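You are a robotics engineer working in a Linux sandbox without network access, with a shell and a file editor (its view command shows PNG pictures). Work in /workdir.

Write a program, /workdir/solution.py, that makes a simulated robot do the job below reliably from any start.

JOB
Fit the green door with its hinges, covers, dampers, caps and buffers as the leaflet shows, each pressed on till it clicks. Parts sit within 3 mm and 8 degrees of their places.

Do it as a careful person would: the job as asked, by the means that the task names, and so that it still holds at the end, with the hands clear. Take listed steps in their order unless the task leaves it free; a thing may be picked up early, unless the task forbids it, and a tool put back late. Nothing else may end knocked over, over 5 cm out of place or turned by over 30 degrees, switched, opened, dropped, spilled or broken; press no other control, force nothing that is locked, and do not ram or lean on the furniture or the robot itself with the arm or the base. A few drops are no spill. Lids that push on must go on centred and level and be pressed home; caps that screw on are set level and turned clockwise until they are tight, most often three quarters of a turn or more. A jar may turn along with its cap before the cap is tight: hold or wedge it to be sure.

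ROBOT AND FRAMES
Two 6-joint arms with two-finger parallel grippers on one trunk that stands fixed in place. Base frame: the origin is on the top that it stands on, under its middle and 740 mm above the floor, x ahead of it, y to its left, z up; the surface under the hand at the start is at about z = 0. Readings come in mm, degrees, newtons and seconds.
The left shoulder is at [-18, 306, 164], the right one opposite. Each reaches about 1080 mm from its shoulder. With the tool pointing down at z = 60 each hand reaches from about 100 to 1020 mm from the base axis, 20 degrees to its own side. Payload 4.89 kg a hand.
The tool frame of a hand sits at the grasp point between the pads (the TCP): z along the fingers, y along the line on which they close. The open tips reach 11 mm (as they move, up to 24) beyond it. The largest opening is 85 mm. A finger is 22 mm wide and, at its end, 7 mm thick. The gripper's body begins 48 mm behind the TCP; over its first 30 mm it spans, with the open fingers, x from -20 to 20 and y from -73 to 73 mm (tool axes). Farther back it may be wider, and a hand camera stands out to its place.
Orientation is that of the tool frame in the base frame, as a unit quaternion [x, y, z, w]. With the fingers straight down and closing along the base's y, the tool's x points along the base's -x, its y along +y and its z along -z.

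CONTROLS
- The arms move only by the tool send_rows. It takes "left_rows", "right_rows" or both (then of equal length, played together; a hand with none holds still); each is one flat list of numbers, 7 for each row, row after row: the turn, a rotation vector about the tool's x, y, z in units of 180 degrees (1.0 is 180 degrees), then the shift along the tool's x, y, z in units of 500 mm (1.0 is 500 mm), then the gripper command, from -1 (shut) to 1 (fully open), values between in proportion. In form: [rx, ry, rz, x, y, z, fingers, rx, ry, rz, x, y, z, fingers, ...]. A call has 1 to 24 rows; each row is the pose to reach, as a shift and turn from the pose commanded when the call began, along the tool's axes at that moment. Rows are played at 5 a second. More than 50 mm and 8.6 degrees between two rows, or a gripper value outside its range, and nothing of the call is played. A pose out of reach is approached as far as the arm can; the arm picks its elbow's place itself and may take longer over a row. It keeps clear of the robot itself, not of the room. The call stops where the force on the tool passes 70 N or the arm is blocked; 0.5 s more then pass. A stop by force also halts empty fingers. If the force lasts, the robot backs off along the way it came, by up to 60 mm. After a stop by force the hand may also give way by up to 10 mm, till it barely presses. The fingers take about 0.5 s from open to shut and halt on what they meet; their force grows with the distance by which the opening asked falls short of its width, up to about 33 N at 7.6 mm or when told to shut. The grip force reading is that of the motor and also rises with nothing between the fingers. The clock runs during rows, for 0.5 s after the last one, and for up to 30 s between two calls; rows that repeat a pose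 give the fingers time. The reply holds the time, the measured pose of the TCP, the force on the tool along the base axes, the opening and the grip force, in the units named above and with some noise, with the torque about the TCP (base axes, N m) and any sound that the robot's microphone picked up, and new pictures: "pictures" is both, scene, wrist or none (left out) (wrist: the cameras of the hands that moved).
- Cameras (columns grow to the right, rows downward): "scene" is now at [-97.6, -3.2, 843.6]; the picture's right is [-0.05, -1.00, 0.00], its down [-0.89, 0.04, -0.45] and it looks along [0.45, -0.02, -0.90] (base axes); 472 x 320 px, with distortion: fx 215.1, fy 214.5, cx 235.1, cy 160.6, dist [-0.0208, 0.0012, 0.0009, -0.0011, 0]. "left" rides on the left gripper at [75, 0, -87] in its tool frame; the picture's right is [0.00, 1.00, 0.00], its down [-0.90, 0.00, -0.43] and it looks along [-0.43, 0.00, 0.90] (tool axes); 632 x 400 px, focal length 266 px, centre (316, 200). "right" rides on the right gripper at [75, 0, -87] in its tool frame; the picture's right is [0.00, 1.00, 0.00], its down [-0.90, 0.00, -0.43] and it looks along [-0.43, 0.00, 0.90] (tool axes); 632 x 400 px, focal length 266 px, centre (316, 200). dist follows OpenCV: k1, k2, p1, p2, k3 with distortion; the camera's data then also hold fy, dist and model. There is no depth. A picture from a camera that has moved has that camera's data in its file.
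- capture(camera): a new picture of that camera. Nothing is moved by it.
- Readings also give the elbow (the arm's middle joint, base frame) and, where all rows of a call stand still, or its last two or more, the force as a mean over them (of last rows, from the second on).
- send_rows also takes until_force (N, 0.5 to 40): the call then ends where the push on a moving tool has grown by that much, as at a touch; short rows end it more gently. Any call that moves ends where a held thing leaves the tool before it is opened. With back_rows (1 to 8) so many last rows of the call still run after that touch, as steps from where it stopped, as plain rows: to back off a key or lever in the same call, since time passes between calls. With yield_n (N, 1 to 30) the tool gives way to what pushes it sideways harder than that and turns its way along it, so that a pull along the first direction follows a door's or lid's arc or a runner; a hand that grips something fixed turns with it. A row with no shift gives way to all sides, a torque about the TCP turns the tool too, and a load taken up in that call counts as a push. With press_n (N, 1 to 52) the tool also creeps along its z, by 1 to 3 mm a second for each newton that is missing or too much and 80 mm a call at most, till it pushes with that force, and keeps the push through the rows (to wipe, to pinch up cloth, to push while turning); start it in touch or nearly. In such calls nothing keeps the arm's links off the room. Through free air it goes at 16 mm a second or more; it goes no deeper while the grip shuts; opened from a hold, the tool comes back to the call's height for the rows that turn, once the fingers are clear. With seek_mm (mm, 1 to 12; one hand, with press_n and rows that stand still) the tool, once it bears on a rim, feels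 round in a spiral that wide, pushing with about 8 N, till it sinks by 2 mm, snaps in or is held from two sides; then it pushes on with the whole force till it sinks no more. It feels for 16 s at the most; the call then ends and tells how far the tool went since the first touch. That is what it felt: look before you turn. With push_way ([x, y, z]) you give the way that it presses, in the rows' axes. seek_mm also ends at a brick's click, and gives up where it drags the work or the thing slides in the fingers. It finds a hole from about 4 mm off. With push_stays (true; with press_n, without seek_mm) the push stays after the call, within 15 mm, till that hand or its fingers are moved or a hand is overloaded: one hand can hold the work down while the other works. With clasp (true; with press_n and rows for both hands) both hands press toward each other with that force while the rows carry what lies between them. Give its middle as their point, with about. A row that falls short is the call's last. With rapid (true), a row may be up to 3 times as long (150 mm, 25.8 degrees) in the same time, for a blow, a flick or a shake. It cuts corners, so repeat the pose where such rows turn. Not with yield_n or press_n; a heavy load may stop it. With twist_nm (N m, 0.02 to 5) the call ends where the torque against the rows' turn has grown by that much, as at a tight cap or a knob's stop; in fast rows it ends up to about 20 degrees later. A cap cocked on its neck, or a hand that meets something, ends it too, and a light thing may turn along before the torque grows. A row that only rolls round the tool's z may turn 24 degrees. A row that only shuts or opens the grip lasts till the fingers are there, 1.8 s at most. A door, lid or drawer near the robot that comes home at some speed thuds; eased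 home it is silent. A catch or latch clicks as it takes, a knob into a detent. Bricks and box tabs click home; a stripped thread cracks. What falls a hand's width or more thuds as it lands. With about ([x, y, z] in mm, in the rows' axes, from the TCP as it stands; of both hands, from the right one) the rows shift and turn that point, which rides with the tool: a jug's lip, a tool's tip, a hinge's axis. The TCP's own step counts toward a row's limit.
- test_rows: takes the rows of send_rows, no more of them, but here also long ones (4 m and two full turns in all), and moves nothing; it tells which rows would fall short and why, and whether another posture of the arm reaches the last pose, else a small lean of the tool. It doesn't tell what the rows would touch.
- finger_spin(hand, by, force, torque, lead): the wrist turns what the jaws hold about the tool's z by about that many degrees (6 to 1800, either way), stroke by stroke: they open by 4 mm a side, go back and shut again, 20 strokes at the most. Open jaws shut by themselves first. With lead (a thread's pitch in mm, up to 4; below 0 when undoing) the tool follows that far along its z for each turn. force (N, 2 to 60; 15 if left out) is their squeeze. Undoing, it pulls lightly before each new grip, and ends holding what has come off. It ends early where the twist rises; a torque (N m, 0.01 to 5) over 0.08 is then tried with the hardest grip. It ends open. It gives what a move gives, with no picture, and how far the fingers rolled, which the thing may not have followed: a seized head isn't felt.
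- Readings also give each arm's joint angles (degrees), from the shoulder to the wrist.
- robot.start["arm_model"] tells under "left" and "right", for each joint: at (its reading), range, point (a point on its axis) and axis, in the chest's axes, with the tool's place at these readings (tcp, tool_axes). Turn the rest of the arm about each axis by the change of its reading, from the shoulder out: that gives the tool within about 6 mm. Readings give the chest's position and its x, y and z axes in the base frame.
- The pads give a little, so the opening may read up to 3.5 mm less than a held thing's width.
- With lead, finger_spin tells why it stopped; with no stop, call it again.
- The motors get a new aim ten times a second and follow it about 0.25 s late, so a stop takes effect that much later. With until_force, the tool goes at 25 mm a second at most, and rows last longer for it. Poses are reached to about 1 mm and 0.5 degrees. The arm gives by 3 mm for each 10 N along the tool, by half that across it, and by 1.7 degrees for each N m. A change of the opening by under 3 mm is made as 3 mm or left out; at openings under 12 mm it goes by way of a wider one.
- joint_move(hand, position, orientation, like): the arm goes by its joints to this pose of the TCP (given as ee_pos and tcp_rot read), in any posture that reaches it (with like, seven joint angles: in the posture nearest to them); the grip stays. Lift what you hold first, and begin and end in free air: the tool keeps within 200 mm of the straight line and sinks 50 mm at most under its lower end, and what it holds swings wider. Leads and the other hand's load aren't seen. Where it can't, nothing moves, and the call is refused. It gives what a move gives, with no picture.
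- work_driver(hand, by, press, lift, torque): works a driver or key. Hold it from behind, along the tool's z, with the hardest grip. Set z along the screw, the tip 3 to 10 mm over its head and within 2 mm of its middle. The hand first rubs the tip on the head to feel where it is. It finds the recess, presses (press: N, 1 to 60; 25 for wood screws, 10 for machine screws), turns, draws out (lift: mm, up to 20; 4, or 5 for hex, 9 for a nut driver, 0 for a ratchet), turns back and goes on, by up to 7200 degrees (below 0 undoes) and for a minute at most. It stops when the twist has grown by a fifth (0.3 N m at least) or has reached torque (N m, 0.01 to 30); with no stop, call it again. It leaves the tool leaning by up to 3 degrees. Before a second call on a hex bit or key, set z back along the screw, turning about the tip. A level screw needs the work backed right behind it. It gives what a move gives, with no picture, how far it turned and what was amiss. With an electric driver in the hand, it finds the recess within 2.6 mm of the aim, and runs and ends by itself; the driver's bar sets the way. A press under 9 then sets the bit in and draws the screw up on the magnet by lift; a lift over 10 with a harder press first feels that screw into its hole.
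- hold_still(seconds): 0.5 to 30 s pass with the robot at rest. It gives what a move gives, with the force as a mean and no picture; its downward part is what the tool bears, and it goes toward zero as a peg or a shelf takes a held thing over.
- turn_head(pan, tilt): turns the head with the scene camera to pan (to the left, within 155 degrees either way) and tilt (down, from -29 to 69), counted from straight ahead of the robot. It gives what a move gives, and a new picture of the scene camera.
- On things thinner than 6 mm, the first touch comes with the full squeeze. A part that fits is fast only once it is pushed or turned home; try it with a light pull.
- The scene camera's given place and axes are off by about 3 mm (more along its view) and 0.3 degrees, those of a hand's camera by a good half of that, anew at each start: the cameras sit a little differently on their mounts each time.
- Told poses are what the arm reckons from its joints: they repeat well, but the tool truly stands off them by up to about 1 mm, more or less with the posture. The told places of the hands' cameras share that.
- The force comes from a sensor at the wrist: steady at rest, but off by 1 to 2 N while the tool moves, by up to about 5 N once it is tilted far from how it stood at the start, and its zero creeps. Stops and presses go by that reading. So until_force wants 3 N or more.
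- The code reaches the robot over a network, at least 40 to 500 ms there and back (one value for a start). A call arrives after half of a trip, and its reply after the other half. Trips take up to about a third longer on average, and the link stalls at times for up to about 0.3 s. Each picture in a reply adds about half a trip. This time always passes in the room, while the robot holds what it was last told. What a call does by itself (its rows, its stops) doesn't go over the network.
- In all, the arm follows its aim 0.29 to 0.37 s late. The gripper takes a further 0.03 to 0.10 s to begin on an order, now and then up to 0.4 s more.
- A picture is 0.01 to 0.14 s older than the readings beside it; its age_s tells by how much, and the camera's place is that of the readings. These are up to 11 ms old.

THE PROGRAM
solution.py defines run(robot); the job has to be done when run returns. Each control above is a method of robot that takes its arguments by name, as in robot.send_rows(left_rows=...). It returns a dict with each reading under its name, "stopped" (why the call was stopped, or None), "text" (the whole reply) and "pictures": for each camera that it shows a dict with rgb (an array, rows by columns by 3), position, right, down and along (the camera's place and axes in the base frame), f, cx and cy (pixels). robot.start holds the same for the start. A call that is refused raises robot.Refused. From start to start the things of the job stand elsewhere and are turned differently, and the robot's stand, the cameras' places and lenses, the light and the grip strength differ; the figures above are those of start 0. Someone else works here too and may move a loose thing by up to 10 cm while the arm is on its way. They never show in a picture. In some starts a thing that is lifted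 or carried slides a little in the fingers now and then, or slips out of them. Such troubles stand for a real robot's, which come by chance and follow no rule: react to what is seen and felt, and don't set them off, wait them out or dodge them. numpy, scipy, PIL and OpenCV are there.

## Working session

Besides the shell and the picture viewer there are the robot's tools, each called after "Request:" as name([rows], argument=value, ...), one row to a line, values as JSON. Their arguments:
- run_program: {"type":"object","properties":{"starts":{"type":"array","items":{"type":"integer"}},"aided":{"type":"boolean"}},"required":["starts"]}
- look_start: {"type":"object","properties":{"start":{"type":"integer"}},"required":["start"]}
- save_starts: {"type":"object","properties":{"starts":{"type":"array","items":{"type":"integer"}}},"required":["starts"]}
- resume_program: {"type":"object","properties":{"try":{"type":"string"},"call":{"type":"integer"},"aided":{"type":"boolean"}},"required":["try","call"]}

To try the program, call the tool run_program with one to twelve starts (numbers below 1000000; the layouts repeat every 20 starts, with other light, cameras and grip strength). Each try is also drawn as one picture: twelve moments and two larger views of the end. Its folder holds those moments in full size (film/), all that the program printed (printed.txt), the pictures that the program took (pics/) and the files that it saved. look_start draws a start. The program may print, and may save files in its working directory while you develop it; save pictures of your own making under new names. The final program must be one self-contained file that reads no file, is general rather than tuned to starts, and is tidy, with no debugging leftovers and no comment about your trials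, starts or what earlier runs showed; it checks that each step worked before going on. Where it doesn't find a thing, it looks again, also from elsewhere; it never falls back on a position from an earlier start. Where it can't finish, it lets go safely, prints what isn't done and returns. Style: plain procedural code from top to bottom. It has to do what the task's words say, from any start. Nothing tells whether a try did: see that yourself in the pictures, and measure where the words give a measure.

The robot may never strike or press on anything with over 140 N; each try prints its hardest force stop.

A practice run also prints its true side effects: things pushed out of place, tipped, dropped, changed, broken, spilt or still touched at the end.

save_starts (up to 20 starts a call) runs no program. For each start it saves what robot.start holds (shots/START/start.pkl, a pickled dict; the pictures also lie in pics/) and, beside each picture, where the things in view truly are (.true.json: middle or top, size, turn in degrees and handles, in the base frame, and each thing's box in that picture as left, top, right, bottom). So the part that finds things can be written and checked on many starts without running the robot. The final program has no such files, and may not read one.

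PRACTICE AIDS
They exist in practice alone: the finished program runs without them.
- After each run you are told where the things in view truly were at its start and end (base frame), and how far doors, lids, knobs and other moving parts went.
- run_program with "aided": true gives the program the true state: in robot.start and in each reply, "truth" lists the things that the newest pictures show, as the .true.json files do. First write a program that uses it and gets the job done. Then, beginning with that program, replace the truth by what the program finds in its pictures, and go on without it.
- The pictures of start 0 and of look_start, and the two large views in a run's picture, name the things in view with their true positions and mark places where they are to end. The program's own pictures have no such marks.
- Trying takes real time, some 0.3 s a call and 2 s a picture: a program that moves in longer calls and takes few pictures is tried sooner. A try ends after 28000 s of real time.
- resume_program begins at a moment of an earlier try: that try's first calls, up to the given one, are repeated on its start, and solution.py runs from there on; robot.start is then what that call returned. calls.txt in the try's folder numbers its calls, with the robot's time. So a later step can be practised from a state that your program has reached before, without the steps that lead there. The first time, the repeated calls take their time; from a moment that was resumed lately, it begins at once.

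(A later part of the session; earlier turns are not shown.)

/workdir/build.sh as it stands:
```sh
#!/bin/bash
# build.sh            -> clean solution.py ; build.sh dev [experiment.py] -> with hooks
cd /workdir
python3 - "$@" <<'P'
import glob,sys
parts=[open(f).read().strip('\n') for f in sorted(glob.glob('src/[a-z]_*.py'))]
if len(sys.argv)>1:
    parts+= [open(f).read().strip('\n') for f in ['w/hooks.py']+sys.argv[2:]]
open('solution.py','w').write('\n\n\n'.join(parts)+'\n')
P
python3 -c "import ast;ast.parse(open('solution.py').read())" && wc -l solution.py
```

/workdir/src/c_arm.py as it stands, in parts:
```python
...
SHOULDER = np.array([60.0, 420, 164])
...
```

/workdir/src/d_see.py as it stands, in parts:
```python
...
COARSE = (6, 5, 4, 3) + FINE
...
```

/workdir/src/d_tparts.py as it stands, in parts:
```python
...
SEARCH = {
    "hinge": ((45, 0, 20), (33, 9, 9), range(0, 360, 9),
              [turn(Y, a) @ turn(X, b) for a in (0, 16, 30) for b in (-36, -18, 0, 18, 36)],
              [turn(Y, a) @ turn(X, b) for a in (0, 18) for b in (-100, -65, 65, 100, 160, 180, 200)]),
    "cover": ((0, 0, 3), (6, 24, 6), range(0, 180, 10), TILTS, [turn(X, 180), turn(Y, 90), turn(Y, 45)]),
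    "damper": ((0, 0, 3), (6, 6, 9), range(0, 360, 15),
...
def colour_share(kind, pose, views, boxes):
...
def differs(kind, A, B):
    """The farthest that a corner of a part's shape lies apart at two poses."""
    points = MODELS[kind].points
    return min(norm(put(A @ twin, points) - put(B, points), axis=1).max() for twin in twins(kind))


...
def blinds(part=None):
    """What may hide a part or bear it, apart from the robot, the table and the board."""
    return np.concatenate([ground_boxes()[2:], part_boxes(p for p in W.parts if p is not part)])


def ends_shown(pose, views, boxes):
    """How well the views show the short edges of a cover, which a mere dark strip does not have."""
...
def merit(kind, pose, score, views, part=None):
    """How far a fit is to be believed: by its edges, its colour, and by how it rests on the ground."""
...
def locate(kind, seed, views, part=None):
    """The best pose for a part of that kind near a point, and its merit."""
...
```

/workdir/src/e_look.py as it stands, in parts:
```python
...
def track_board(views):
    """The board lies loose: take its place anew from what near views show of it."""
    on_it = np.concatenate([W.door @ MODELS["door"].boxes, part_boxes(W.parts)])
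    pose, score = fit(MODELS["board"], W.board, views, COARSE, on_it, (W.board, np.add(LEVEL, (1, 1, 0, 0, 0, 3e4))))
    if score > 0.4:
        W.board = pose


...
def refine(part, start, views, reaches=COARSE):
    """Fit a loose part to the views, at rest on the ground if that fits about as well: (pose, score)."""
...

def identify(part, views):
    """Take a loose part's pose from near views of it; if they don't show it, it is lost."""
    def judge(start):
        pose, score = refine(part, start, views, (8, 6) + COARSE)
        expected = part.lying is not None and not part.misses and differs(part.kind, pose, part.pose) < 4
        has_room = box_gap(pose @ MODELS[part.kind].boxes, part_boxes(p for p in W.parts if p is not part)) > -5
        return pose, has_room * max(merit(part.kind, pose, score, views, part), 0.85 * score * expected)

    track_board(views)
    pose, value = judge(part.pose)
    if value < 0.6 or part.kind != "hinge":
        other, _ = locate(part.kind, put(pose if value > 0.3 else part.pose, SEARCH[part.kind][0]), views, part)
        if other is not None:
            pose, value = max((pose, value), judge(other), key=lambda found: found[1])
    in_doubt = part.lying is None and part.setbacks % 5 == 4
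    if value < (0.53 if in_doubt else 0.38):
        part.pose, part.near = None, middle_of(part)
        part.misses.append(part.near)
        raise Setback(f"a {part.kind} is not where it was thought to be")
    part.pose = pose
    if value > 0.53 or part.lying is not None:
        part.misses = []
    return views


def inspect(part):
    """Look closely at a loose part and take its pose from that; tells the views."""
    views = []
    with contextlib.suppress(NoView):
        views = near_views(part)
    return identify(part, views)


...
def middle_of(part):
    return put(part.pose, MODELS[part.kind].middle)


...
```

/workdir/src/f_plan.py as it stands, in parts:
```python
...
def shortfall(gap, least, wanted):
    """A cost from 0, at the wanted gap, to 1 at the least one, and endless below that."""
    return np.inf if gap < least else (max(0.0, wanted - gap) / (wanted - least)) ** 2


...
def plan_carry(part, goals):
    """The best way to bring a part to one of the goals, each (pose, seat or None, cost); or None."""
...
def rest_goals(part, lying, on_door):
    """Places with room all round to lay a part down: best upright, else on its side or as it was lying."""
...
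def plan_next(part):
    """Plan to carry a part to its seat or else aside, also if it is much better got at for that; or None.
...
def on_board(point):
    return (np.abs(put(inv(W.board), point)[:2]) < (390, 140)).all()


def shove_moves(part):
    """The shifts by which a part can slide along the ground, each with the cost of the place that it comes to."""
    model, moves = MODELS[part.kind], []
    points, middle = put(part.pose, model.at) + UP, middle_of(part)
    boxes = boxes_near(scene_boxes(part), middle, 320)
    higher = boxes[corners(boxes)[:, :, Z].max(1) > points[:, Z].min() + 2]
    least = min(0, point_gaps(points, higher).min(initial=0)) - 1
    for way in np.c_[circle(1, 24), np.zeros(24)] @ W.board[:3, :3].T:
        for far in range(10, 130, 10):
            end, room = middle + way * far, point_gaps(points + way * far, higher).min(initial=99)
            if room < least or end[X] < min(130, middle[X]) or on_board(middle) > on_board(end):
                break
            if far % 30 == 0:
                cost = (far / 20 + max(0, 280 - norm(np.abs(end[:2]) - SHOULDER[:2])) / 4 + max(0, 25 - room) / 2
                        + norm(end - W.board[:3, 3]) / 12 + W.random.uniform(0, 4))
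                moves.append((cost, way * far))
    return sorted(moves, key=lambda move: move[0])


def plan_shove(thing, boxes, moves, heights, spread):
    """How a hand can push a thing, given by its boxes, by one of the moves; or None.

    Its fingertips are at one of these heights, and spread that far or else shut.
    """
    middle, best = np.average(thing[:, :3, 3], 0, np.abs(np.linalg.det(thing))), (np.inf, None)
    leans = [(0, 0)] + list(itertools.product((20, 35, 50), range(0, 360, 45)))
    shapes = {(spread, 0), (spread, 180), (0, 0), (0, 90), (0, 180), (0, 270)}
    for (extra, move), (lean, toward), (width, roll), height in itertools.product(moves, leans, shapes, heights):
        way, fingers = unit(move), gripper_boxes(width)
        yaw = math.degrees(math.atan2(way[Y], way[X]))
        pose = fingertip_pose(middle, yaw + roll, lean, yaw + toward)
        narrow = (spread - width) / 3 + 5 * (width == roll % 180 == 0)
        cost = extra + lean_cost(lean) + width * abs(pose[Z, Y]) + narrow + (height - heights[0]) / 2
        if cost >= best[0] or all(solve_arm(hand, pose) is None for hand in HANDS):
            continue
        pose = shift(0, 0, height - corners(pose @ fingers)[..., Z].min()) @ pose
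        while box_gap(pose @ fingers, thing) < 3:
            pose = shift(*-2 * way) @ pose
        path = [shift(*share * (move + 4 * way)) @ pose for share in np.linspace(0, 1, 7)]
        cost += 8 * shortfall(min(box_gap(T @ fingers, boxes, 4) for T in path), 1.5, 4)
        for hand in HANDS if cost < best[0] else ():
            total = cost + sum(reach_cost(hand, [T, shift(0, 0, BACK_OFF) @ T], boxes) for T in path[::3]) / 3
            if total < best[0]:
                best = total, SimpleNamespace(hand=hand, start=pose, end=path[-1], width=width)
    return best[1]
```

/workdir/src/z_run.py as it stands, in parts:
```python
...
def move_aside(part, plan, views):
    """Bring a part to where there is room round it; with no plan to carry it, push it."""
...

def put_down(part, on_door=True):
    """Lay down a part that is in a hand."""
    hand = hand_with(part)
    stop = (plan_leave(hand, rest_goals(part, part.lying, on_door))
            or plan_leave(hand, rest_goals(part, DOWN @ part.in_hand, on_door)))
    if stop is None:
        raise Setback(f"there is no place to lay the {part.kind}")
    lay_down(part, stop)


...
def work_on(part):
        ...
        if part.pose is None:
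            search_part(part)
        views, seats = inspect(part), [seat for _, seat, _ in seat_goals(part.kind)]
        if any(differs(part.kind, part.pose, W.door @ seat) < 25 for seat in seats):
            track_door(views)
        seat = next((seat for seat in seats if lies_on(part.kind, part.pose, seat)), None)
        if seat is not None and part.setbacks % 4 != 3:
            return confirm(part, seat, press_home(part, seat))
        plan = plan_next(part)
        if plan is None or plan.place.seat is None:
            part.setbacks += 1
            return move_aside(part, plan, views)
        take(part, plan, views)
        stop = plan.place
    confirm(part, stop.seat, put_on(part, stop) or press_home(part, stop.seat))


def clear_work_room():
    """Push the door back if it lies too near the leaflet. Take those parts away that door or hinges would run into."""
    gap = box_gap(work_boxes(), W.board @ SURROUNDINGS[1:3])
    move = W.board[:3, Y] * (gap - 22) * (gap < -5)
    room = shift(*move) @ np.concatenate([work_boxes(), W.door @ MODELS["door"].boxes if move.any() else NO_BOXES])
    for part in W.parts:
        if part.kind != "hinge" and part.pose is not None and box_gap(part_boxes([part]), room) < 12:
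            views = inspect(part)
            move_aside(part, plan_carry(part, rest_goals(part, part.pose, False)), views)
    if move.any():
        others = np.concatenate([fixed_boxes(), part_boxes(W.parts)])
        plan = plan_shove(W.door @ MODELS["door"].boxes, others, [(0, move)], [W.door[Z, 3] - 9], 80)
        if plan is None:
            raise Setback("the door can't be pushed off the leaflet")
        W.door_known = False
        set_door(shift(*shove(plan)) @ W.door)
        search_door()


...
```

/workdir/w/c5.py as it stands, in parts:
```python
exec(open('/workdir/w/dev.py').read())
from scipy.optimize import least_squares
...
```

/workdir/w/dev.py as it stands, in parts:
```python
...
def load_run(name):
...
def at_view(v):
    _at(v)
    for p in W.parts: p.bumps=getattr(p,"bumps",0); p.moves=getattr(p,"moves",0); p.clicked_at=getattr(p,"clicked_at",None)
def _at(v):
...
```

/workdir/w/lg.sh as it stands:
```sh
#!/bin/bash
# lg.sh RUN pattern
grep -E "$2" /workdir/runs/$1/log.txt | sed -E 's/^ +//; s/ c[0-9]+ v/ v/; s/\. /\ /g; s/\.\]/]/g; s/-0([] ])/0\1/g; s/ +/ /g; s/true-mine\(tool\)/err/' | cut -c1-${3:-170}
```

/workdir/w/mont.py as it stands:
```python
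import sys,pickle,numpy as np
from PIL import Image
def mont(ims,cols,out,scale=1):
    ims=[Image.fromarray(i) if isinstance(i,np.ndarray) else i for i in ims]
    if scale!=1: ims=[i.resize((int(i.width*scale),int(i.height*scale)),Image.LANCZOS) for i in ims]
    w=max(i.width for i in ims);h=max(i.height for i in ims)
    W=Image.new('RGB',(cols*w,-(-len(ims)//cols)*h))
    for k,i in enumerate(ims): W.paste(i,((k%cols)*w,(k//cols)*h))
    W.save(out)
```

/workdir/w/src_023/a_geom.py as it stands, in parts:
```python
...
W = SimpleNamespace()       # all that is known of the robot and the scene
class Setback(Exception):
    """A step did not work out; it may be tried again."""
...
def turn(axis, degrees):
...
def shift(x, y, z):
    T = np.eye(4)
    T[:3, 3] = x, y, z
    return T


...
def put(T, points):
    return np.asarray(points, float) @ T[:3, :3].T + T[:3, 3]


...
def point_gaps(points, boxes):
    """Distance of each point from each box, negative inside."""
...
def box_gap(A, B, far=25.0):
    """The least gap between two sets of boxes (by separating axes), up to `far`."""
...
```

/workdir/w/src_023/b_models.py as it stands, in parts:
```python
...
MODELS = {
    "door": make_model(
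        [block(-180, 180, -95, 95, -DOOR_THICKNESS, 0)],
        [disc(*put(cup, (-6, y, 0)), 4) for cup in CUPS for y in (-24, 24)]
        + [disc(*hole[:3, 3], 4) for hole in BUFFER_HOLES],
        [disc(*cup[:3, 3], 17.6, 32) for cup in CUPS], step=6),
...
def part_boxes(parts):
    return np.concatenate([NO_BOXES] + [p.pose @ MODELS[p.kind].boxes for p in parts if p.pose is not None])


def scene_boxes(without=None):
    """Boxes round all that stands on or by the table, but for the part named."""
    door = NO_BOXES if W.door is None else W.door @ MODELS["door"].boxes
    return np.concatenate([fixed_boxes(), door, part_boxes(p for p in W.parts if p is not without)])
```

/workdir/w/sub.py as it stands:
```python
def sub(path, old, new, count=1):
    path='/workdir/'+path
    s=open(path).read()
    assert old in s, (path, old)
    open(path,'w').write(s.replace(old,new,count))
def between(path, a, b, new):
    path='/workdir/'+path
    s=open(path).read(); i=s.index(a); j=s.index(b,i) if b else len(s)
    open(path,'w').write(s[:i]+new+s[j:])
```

```bash
cd /workdir && python3 - <<'E'
exec(open('w/sub.py').read())
between('src/e_look.py','def identify(part, views):','def inspect(part):','''def recognise(part, views):
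    """A loose part's pose by near views of where it was, and how far that is to be believed."""
    def judge(start):
        pose, score = refine(part, start, views, (8, 6) + COARSE)
        expected = part.lying is not None and not part.misses and differs(part.kind, pose, part.pose) < 4
        has_room = box_gap(pose @ MODELS[part.kind].boxes, taken) > -5
        return pose, has_room * max(merit(part.kind, pose, score, views, part), 0.85 * score * expected)

    taken = part_boxes(p for p in W.parts if p is not part and (p.seat is not None or p.kind == part.kind))
    pose, value = judge(part.pose)
    if value < 0.6 or part.kind != "hinge":
        other, _ = locate(part.kind, put(pose if value > 0.3 else part.pose, SEARCH[part.kind][0]), views, part)
        if other is not None:
            return max((pose, value), judge(other), key=lambda found: found[1])
    return pose, value


def neighbours(part):
    """The loose parts that lie near one, the nearest first."""
    loose = [p for p in W.parts if p is not part and p.pose is not None and p.seat is None]
    gaps = [box_gap(part_boxes([part]), part_boxes([p])) for p in loose]
    return [loose[k] for k in np.argsort(gaps) if gaps[k] < 35]


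def identify(part, views):
    """Take the poses of a loose part and its neighbours from near views; if they don't show the part, it is lost."""
    track_board(views)
    for neighbour in neighbours(part):
        pose, value = recognise(neighbour, views)
        if value > 0.45:
            neighbour.pose = pose
    pose, value = recognise(part, views)
    in_doubt = part.lying is None and part.setbacks % 5 == 4
    if value < (0.53 if in_doubt else 0.38):
        part.pose, part.near = None, middle_of(part)
        part.misses.append(part.near)
        raise Setback(f"a {part.kind} is not where it was thought to be")
    part.pose = pose
    if value > 0.53 or part.lying is not None:
        part.misses = []
    return views


''')
sub('src/f_plan.py','''    least = min(0, point_gaps(points, higher).min(initial=0)) - 1
''','''    least = np.minimum(0, point_gaps(points, higher).min(0)) - 1
''')
sub('src/f_plan.py','''            end, room = middle + way * far, point_gaps(points + way * far, higher).min(initial=99)
            if room < least or end[X] < min(130, middle[X]) or on_board(middle) > on_board(end):
                break
            if far % 30 == 0:
                cost = (far / 20 + max(0, 280 - norm(np.abs(end[:2]) - SHOULDER[:2])) / 4 + max(0, 25 - room) / 2
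                        + norm(end - W.board[:3, 3]) / 12 + W.random.uniform(0, 4))
''','''            end, room = middle + way * far, point_gaps(points + way * far, higher).min(0)
            if (room < least).any() or end[X] < min(130, middle[X]) or on_board(middle) > on_board(end):
                break
            if far % 30 == 0:
                cost = (far / 20 + max(0, 280 - norm(np.abs(end[:2]) - SHOULDER[:2])) / 4 + W.random.uniform(0, 4)
                        + (25 - room.min(initial=25)) / 2 + norm(end - W.board[:3, 3]) / 12)
''')
sub('src/f_plan.py','''        cost += 8 * shortfall(min(box_gap(T @ fingers, boxes, 4) for T in path), 1.5, 4)
''','''        if all(box_gap(shift(*way * far) @ pose @ fingers, thing) > -1.5 for far in (7, 11, 15)):
            continue
        cost += 8 * shortfall(min(box_gap(T @ fingers, boxes, 4) for T in path), 1.5, 4)
''')
sub('src/z_run.py','''        plan = plan_next(part)
        if plan is None or plan.place.seat is None:
''','''        plan = plan_next(part)
        if plan is None and part.setbacks % 3 == 0 and clear_round(part):
            return
        if plan is None or plan.place.seat is None:
''')
E
grep -n "def box_gap" -A22 src/a_geom.py; grep -n "def point_gaps" -A10 src/a_geom.py; grep -n "def part_boxes" -A6 src/*.py
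```

```text
115:def box_gap(A, B, far=25.0):
116-    """The least gap between two sets of boxes (by separating axes), up to `far`."""
117-    if not len(A) or not len(B):
118-        return far
119-    radius = norm(A[:, :3, :3], axis=(1, 2))
120-    i, j = np.nonzero(point_gaps(A[:, :3, 3], B) < radius[:, None] + far)
121-    if not len(i):
122-        return far
123-    a, b = A[i, :3, :3], B[j, :3, :3]
124-    ea, eb = a.swapaxes(1, 2), b.swapaxes(1, 2)
125-    axes = unit(np.concatenate([ea, eb, np.cross(ea[:, :, None], eb[:, None]).reshape(-1, 9, 3)], 1))
126-    gap = (np.abs(axes @ (A[i, :3, 3:] - B[j, :3, 3:]))[..., 0]
127-           - np.abs(axes @ a).sum(2) - np.abs(axes @ b).sum(2))
128-    return min(far, np.where(norm(axes, axis=2) > 0.99, gap, -np.inf).max(1).min())
129-
130-
131-def crossings(starts, ways, boxes):
132-    """After what multiple of its way each ray enters each box and leaves it."""
133-    back = inv(boxes)
134-    start = starts @ back[:, :3, :3].swapaxes(1, 2) + back[:, None, :3, 3]
135-    way = ways @ back[:, :3, :3].swapaxes(1, 2) + 1e-12
136-    a, b = (-1 - start) / way, (1 - start) / way
137-    return np.minimum(a, b).max(2), np.maximum(a, b).min(2)
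105:def point_gaps(points, boxes):
106-    """Distance of each point from each box, negative inside."""
107-    half = norm(boxes[:, :3, :3], axis=1)
108-    axes = (boxes[:, :3, :3] / half[:, None]).transpose(1, 0, 2)
109-    local = (points @ axes.reshape(3, -1)).reshape(points.shape[:-1] + half.shape)
110-    out = np.abs(local - np.einsum("mi,imj->mj", boxes[:, :3, 3], axes)) - half
111-    over = np.maximum(out, 0)
112-    return np.sqrt(np.einsum("...i,...i", over, over)) + np.minimum(out.max(-1), 0)
113-
114-
115-def box_gap(A, B, far=25.0):
src/b_models.py:178:def part_boxes(parts):
src/b_models.py-179-    return np.concatenate([NO_BOXES] + [p.pose @ MODELS[p.kind].boxes for p in parts if p.pose is not None])
src/b_models.py-180-
src/b_models.py-181-
src/b_models.py-182-def scene_boxes(without=None):
src/b_models.py-183-    """Boxes round all that stands on or by the table, but for the part named."""
src/b_models.py-184-    door = NO_BOXES if W.door is None else W.door @ MODELS["door"].boxes
```

```bash
cd /workdir && python3 - <<'E'
exec(open('w/sub.py').read())
sub('src/e_look.py','part_boxes([p])) for p in loose]','part_boxes([p]), 40) for p in loose]')
sub('src/z_run.py','''        if plan is None and part.setbacks % 3 == 0 and clear_round(part):
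            return
        if plan is None or plan.place.seat is None:
            part.setbacks += 1
''','''        if plan is None or plan.place.seat is None:
            part.setbacks += 1
            if plan is None and part.setbacks % 3 == 1 and neighbours(part):
                return clear_away(neighbours(part)[0])
''')
sub('src/z_run.py','''            views = inspect(part)
            move_aside(part, plan_carry(part, rest_goals(part, part.pose, False)), views)
''','''            clear_away(part)
''')
sub('src/z_run.py','''def put_down(part, on_door=True):''','''def clear_away(part):
    views = inspect(part)
    move_aside(part, plan_carry(part, rest_goals(part, part.pose, False)), views)


def put_down(part, on_door=True):''')
sub('w/dev.py','p.moves=getattr(p,"moves",0);','p.moves=getattr(p,"moves",0); p.rechecked=getattr(p,"rechecked",False);')
E
cat > /tmp/t.py <<'E'
exec(open('/workdir/w/dev.py').read())
views,log=load_run('025_start108')
def show(p): return (p.kind, None if p.pose is None else (middle_of(p).round(1), Rotation.from_matrix(p.pose[:3,:3]).as_euler('ZYX',degrees=True).round()))
for n in (44,52,54,56,62):
    v=views[n]; at_view(v)
    p=[p for p in W.parts if p.kind=='cover' and p.seat is None][0]
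    t=time.time()
    try: identify(p,views[n-1:n+1])
    except Setback as e: print(n,e); continue
    print(n,show(p),[show(x) for x in neighbours(p)],round(time.time()-t,1))
    plan=plan_next(p)
    print('  plan',plan and (plan.pick.hand,plan.cost,plan.place.seat is not None))
    if plan is None:
        levels = put(p.pose, MODELS[p.kind].points)[:, Z]
        mv=shove_moves(p)[:20]
        print([(round(c),m[:2].round()) for c,m in mv[:20]])
        s=plan_shove(part_boxes([p]), scene_boxes(p), mv, np.arange(levels.min() + 4, levels.max() - 3, 8)[:2], 24)
        print('  shove',s and (s.hand,s.width,s.start[:3,3].round(),(s.end-s.start)[:3,3].round()))
E
python3 /tmp/t.py
```

```text
44 ('cover', (array([224.3, 477.2,  11.5]), array([ 4.,  0., -3.]))) [('damper', (array([282.4, 467. ,  19.5]), array([-130.,   -0.,   -0.])))] 1.3
  plan None
[(68, array([ 26., -15.])), (82, array([-30.,   0.])), (83, array([-29.,  -8.])), (84, array([-26., -15.]))]
  shove ('left', 24, array([256., 487.,  41.]), array([-34.,   0.,   0.]))
52 ('cover', (array([217.6, 473.4,  11.7]), array([18.,  1., -3.]))) [('damper', (array([282.3, 466.8,  19.5]), array([-131.,   -0.,   -0.])))] 1.4
  plan None
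[(44, array([  60., -104.])), (52, array([  31., -116.])), (53, array([ 45., -78.])), (55, array([ 23., -87.])), (61, array([ 15., -58.])), (61, array([ 30., -52.])), (63, array([  8., -29.])), (65, array([ 15., -26.])), (65, array([  -0., -120.])), (65, array([ -0., -30.])), (66, array([ -8., -29.])), (67, array([ 21., -21.])), (68, array([ -0., -60.])), (69, array([ 26., -15.])), (69, array([ -0., -90.])), (69, array([-15., -26.])), (71, array([29., -8.])), (72, array([-29.,  -8.])), (73, array([-30.,   0.])), (74, array([-21., -21.]))]
  shove ('left', 0, array([210., 525.,  37.]), array([  9., -33.,   0.]))
54 ('cover', (array([216.1, 472. ,   8.3]), array([17., 18., -4.]))) [('damper', (array([282.8, 466.5,  19.5]), array([-131.,   -0.,    0.])))] 1.2
  plan None
[(56, array([ 85., -85.])), (60, array([  60., -104.])), (63, array([ 63., -64.])), (65, array([  31., -116.])), (66, array([ 45., -78.])), (66, array([ 52., -30.])), (68, array([ 42., -43.])), (70, array([ 30., -52.])), (72, array([ 26., -15.])), (72, array([ 23., -87.])), (73, array([29., -8.])), (74, array([  -0., -120.])), (74, array([ 15., -26.])), (76, array([ 21., -21.])), (76, array([ 15., -58.])), (77, array([  8., -29.])), (78, array([ -0., -90.])), (79, array([ -0., -60.])), (80, array([ -0., -30.])), (83, array([ -8., -29.]))]
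  shove ('left', 24, array([191., 479.,  37.]), array([33., -9., -0.]))
56 a cover is not where it was thought to be
62 ('cover', (array([267.2, 458.9,  13. ]), array([-3.,  0., -0.]))) [('damper', (array([296. , 468.7,  20.6]), array([-114.,    1.,   89.])))] 1.2
  plan ('left', np.float64(28.632646000416706), True)
```

```bash
cd /workdir && cat > /tmp/t.py <<'E'
exec(open('/workdir/w/dev.py').read())
views,log=load_run('025_start108')
def show(p): return (p.kind, None if p.pose is None else (middle_of(p).round(1), Rotation.from_matrix(p.pose[:3,:3]).as_euler('ZYX',degrees=True).round()))
n=56
v=views[n]; at_view(v)
p=[p for p in W.parts if p.kind=='cover' and p.seat is None][0]
vs=views[n-1:n+1]
print(show(p),[show(x) for x in neighbours(p)])
for q in neighbours(p)+[p]:
    pose,val=recognise(q,vs); print(q.kind,put(pose,MODELS[q.kind].middle).round(),val)
    if val>.45:q.pose=pose
true=shift(267.2,458.9,13)@turn(Z,-3)
pose,score=refine(p,true,vs); print(pose[:3,3],score,merit('cover',pose,score,vs,p),ends_shown(pose,vs,blinds(p)),colour_share('cover',pose,vs,blinds(p)))
E
python3 /tmp/t.py; for s in 103 105 110 119; do echo $s; w/lg.sh 025_start$s "." 200 | grep -B7 -A3 "buffer has slipped"; done; grep -n "def check_grip" -A16 src/c_arm.py
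```

```text
('cover', (array([278.3, 455.4,   8.3]), array([17., 18., -4.]))) [('damper', (array([282.3, 467.6,  20.9]), array([-131.,    2.,   -3.])))]
damper [292. 458.  19.] 0.495013641975763
cover [269. 459.  14.] 0.28859018268132475
[267.18 458.91  11.99] 0.6222913592584893 0.6222913592584893 0.7545352041411726 1.0
103
[692 v84] come_down l short 0.0
[693 v84] close_on o7.1 f[ 1 -1 0]
[702 v86] check_hand 0.39x2 o7.1 d[-0.4 -0.1 -0.1][0 0 0] err [ 0.6 0.3 -1 ]
[710 v86] come_down r short 0.2
[712 v86] close_on o13.3 f[-3 -1 1]
<c409> stopped in row 6 (right hand): the held thing left the tool; the commanded pose is now the measured one | 
<c409> heard thud
Setback: the buffer has slipped from the fingers.
== buffer c409 t717 setbacks 1
[736 v90] search_part [297.2 27.3 40.7][-158.3 84.1 110.3]
[742 v92] identify buffer r [297.3 27.7 41][-87.5 90 180] moved 1.4 m0.71
105
[721 v100] plan_carry buffer to seat c50 r w8/28 t0 at [-20 0 -14] room 0 e1 -> l w14/26 t0 at [0 0 25] room 0 e7 lift 3 [347 269] HANDOVER cpu 16
[751 v101] come_down r short 0.1
[753 v101] close_on o7.0 f[0 0 0]
[762 v103] check_hand 0.63x2 o7.0 d[-2.2 -0.4 1][0 0 0] err [ 0.1 -0.7 0.3]
[770 v103] come_down l short 0.5
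[771 v103] close_on o12.9 f[ 3 -2 5]
<c488> stopped in row 7 (left hand): the held thing left the tool; the commanded pose is now the measured one | 
Setback: the buffer has slipped from the fingers.
== buffer c488 t779 setbacks 1
[790 v107] search_part [293.7 166.2 41][27.1 87.7 8.9]
[794 v109] identify buffer l [293.8 165.9 41.8][17.8 89.9 0] moved 1.2 m0.63
110
== buffer c466 t879 setbacks 1
[884 v97] identify buffer l [253.3 202.8 16.8][-116.2 86.7 -180] moved 1.5 m0.77
[884 v97] plan_carry buffer to seat c60 r w8/28 t3 at [-20 0 -14] room 0 e11 -> l w14/26 t2 at [0 0 25] room 0 e7 lift 3 [412 56] HANDOVER cpu 12
[905 v99] identify buffer r [252.4 202.1 15.8][-117.6 90 180] moved 2.1 m0.68
[918 v100] come_down r short 0.6
[919 v100] close_on o7.2 f[0 -1 0]
<c483> stopped in row 3 (right hand): the held thing left the tool; the commanded pose is now the measured one | 
Setback: the buffer has slipped from the fingers.
== buffer c483 t922 setbacks 2
[941 v104] search_part [254 200.4 19][15.2 -2.7 -179.2]
[949 v106] identify buffer l [254 200.5 19.3][177.8 -0.2 -179.6] moved 0.9 m0.71
119
[790 v96] come_down r short 11.1
[792 v96] hold_door (([-120.6, 20.4, -0.9]), ([-6., -4., 17]))
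[794 v98] check_hand 0.49 o12.8 d[-0.7 -0.2 -2.1][0 0 0] err [ 0.8 0.5 -2.6]
[794 v98] track_door 0.58 d[0.3 -0.9 0][-0.1 0 0]
[794 v98] plan_leave l w14/26 t0 at [ 2 0 32] room 0 e0
[803 v98] come_down l short 8.9
<c442> stopped in row 3 (left hand): the held thing left the tool; the commanded pose is now the measured one | time_s: 807.3 left_ee_pos: [421.2, 230.4, 75.4] left_tcp_rot: [0.73, 0.684, -0.001, 0.00
Setback: the buffer has slipped from the fingers.
== buffer c444 t810 setbacks 1
[829 v102] search_part [417.5 228.4 39.3][-163.6 25.5 -3.3]
[835 v104] identify buffer l [417.1 228.3 39.8][-163.6 25.1 -1.5] moved 0.9 m0.71
170:def check_grip(hand):
171-    """Notice when a part is no longer between the fingers."""
172-    part = W.load[hand]
173-    if part is not None and opening(hand) < min(W.width[hand] - 4, 5):
174-        part.near, part.in_hand, W.load[hand] = tool_pose(hand)[:3, 3], None, None
175-        raise Setback(f"the {part.kind} has slipped from the fingers")
176-
177-
178-def play(hand, poses, **options):
179-    """Send the poses as rows. Tells why the hand was stopped, if it was."""
180-    poses = list(poses)
181-    while poses:
182-        back, rows, last, give = inv(tool_pose(hand)), [], None, 0.4 * norm(force(hand))
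183-        while poses and len(rows) < 24 * 7:
184-            step = back @ poses[0]
185-            vector = rotation_vector(step)
186-            if rows and norm(vector) > 150:
```

```bash
cd /workdir && sed -n 402,411p runs/025_start103/calls.txt | cut -c1-260; echo; sed -n 482,490p runs/025_start105/calls.txt | cut -c1-260; echo; for r in runs/02[1-5]_start*; do grep -B2 -h "has slipped" $r/log.txt 2>/dev/null| grep -E "slipped" | sed "s|^|$(basename $r) |"; done | awk '{print $1,$4}' | sort | uniq -c | awk '{printf "%s:%s x%s; ", $2,$3,$1}'; echo; grep -c HANDOVER runs/025*/log.txt; grep -h "close_on\|check_hand.*x2" runs/025*/log.txt | grep -c x2
```

```text
402 706.1 s send_rows
403 707.3 s send_rows
404 708.4 s send_rows
405 710.4 s send_rows
406 711.9 s send_rows
407 713.2 s send_rows
408 715.2 s send_rows
409 716.9 s send_rows
410 719.7 s send_rows
411 722.7 s send_rows

482 767.9 s send_rows
483 769.7 s send_rows
484 771.1 s send_rows
485 772.4 s send_rows
486 774.3 s send_rows
487 777.0 s send_rows
488 778.7 s send_rows
489 780.5 s send_rows
490 780.5 s capture

023_start42:buffer x1; 023_start50:cap x1; 023_start50:damper x1; 023_start56:buffer x2; 023_start56:cap x2; 024_start61:damper x1; 024_start85:cap x1; 025_start100:cap x1; 025_start100:cover x1; 025_start103:buffer x1; 025_start104:cover x1; 025_start105:buffer x1; 025_start105:hinge x2; 025_start110:buffer x1; 025_start110:damper x1; 025_start119:buffer x1; 025_start119:hinge x1; 
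runs/025_start100/log.txt:3
runs/025_start103/log.txt:3
runs/025_start104/log.txt:2
runs/025_start105/log.txt:3
runs/025_start108/log.txt:0
runs/025_start110/log.txt:7
runs/025_start111/log.txt:2
runs/025_start113/log.txt:2
runs/025_start116/log.txt:2
runs/025_start117/log.txt:2
runs/025_start119/log.txt:2
runs/025_start125/log.txt:2
26
```

```bash
cd /workdir && for r in runs/02[345]_start*; do grep -B4 "has slipped" $r/log.txt | grep -v "^--" | sed -E 's/^ +//; s/; the commanded pose is now the measured one.*//; s/true-mine.*//' | cut -c1-100 | tr '\n' '|' | sed "s|Setback: the \([a-z]*\) has slipped from the fingers.|\1 $(basename $r)\n|g"; done | cut -c1-330
```

```text
[1130 c603 v129] plan_carry buffer ASIDE c16 l w18/38 t0 at [-20.  -5.   0.] room 0 e1 -> l w18/30 t|[1152 c610 v130] come_down l short -1.0|[1153 c611 v130] close_on o17.6 f[-1. -0.  2.]|<c614> stopped in row 10 (left hand): the held thing left the tool|buffer 023_start42
|[443 c244 v57] plan_carry damper to seat c8 r w23/43 t15 at [ 4.  0. 19.] room 0 e4 -> r w23/35 t17 |[456 c251 v58] come_down r short 0.5|[457 c252 v58] close_on o23.2 f[ 0.  1. -0.]|<c255> stopped in row 4 (right hand): the held thing left the tool|damper 023_start50
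|[632 c360 v80] plan_carry cap to seat c18 r w22/42 t15 at [ 1.  0. 22.] room 0 e5 -> r w22/34 t13 at|[649 c368 v81] come_down r short 0.7|[651 c369 v81] close_on o22.3 f[0. 0. 0.]|<c372> stopped in row 3 (right hand): the held thing left the tool|cap 023_start50
|[782 c407 v76] plan_carry cap to seat c47 r w22/29 t27 at [-0.  0. 24.] room 9 e14 -> r w22/34 t2 at|[797 c413 v77] come_down r short -0.1|[799 c414 v77] close_on o22.3 f[-1.  1.  2.]|<c416> stopped in row 3 (right hand): the held thing left the tool|cap 023_start56
|[846 c437 v84] come_down r short 0.0|[847 c438 v84] close_on o22.3 f[-1.  2.  2.]|<c442> stopped in row 8 (right hand): the held thing left the tool|<c442> heard thud|cap 023_start56
|== buffer c652 t1266 setbacks 1|[1266 c653 v124] check_hand 0.68 o7.1 d[2.  0.6 -1.5][0. -0. -0.] |[1266 c653 v124] plan_leave None|[1266 c653 v124] plan_leave r w8/20 t0 at [-22.  -1. -12.] room 0 e0|buffer 023_start56
|[1346 c690 v133] come_down l short 0.7|[1347 c691 v133] close_on o12.7 f[ 1.  2. -5.]|<c694> stopped in row 5 (left hand): the held thing left the tool|<c694> heard thud|buffer 023_start56
|[585 c264 v63] plan_carry damper to seat c4 l w23/43 t0 at [-0.  0. 19.] room 0 e0 -> l w23/35 t0 at|[601 c271 v64] come_down l short -0.6|[603 c272 v64] close_on o23.1 f[ 1. -1.  0.]|<c274> stopped in row 3 (left hand): the held thing left the tool|damper 024_start61
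|[690 c386 v85] check_hand 0.59 o22.3 d[-0. -0. -0.][0. -0. -0.] |[690 c386 v85] plan_leave None|[690 c386 v85] plan_leave l w22/34 t2 at [-1. -0. 19.] room 1 e0|<c388> stopped in row 17 (left hand): the held thing left the tool|cap 024_start85
|[292 c172 v46] check_hand 0.70 o68.8 d[-0.4 -0.1 0.2][0. -0.1 0.] |[292 c172 v46] track_door 0.78 d[1.2 0.1 0.][0. 0. -0.]|[292 c172 v46] hold_door None|<c173> stopped in row 2 (left hand): the held thing left the tool|cover 025_start100
|[684 c387 v88] plan_carry cap to seat c8 r w22/42 t0 at [-0.  0. 20.] room 0 e4 -> r w22/34 t0 at [-|[702 c395 v89] come_down r short 0.3|[704 c396 v89] close_on o22.3 f[-0. -0. -0.]|<c398> stopped in row 3 (right hand): the held thing left the tool|cap 025_start100
|[710 c405 v86] come_down r short 0.2|[712 c406 v86] close_on o13.3 f[-3. -1.  1.]|<c409> stopped in row 6 (right hand): the held thing left the tool|<c409> heard thud|buffer 025_start103
|[314 c188 v44] plan_carry cover to seat c35 l w23/43 t8 at [ 0. 21. 24.] room 0 e1 -> l w23/35 t2 at|[329 c195 v45] come_down l short 0.8|[330 c196 v45] close_on o23.0 f[ 1.  0. -1.]|<c199> stopped in row 4 (left hand): the held thing left the tool|cover 025_start104
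|[83 c46 v21] plan_carry hinge to seat c0 r w16/36 t0 at [31.  0. 32.] room 0 e0 -> r w16/28 t0 at [3|[101 c54 v22] come_down r short -0.3|[102 c55 v22] close_on o16.0 f[-0. -1.  1.]|<c58> stopped in row 7 (right hand): the held thing left the tool|hinge 025_start105
|[188 c113 v36] plan_carry hinge to seat c7 l w16/36 t0 at [31.  0. 32.] room 0 e0 -> l w16/28 t0 at |[198 c119 v37] come_down l short 0.3|[199 c120 v37] close_on o16.0 f[-2.  0.  1.]|<c122> stopped in row 3 (left hand): the held thing left the tool|hinge 025_start105
|[762 c478 v103] check_hand 0.63x2 o7.0 d[-2.2 -0.4 1.][-0. -0. 0.] |[770 c483 v103] come_down l short 0.5|[771 c484 v103] close_on o12.9 f[ 3. -2.  5.]|<c488> stopped in row 7 (left hand): the held thing left the tool|buffer 025_start105
|[513 c280 v63] plan_carry damper to seat c61 l w39/59 t0 at [-6. 19.  4.] room 0 e1 -> r w23/35 t2 a|[529 c285 v64] come_down l short 0.1|[531 c286 v64] close_on o38.8 f[ 0. -0.  0.]|<c289> stopped in row 8 (left hand): the held thing left the tool|damper 025_start110
|[905 c475 v99] identify buffer r [252.4 202.1 15.8][-117.6  90.  180.] moved 2.1 m0.68|[918 c480 v100] come_down r short 0.6|[919 c481 v100] close_on o7.2 f[-0. -1.  0.]|<c483> stopped in row 3 (right hand): the held thing left the tool|buffer 025_start110
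|[94 c47 v21] plan_carry hinge to seat c5 r w16/36 t14 at [27.  0. 30.] room 0 e2 -> r w16/28 t15 at |[109 c54 v22] come_down r short -0.7|[110 c55 v22] close_on o16.0 f[ 0. -0. -1.]|<c58> stopped in row 4 (right hand): the held thing left the tool|hinge 025_start119
|[794 c436 v98] track_door 0.58 d[0.3 -0.9 0.][-0.1 -0.  0.]|[794 c436 v98] plan_leave l w14/26 t0 at [ 2.  0. 32.] room 0 e0|[803 c441 v98] come_down l short 8.9|<c442> stopped in row 3 (left hand): the held thing left the tool|buffer 025_start119
|
```

```bash
cd /workdir && ./build.sh && python3 -m pyflakes solution.py 2>&1 | head; awk 'length>120' solution.py | head; ./build.sh dev; cp -r src w/src_026
```

```text
2508 solution.py
python3.13: No module named pyflakes
2632 solution.py
```

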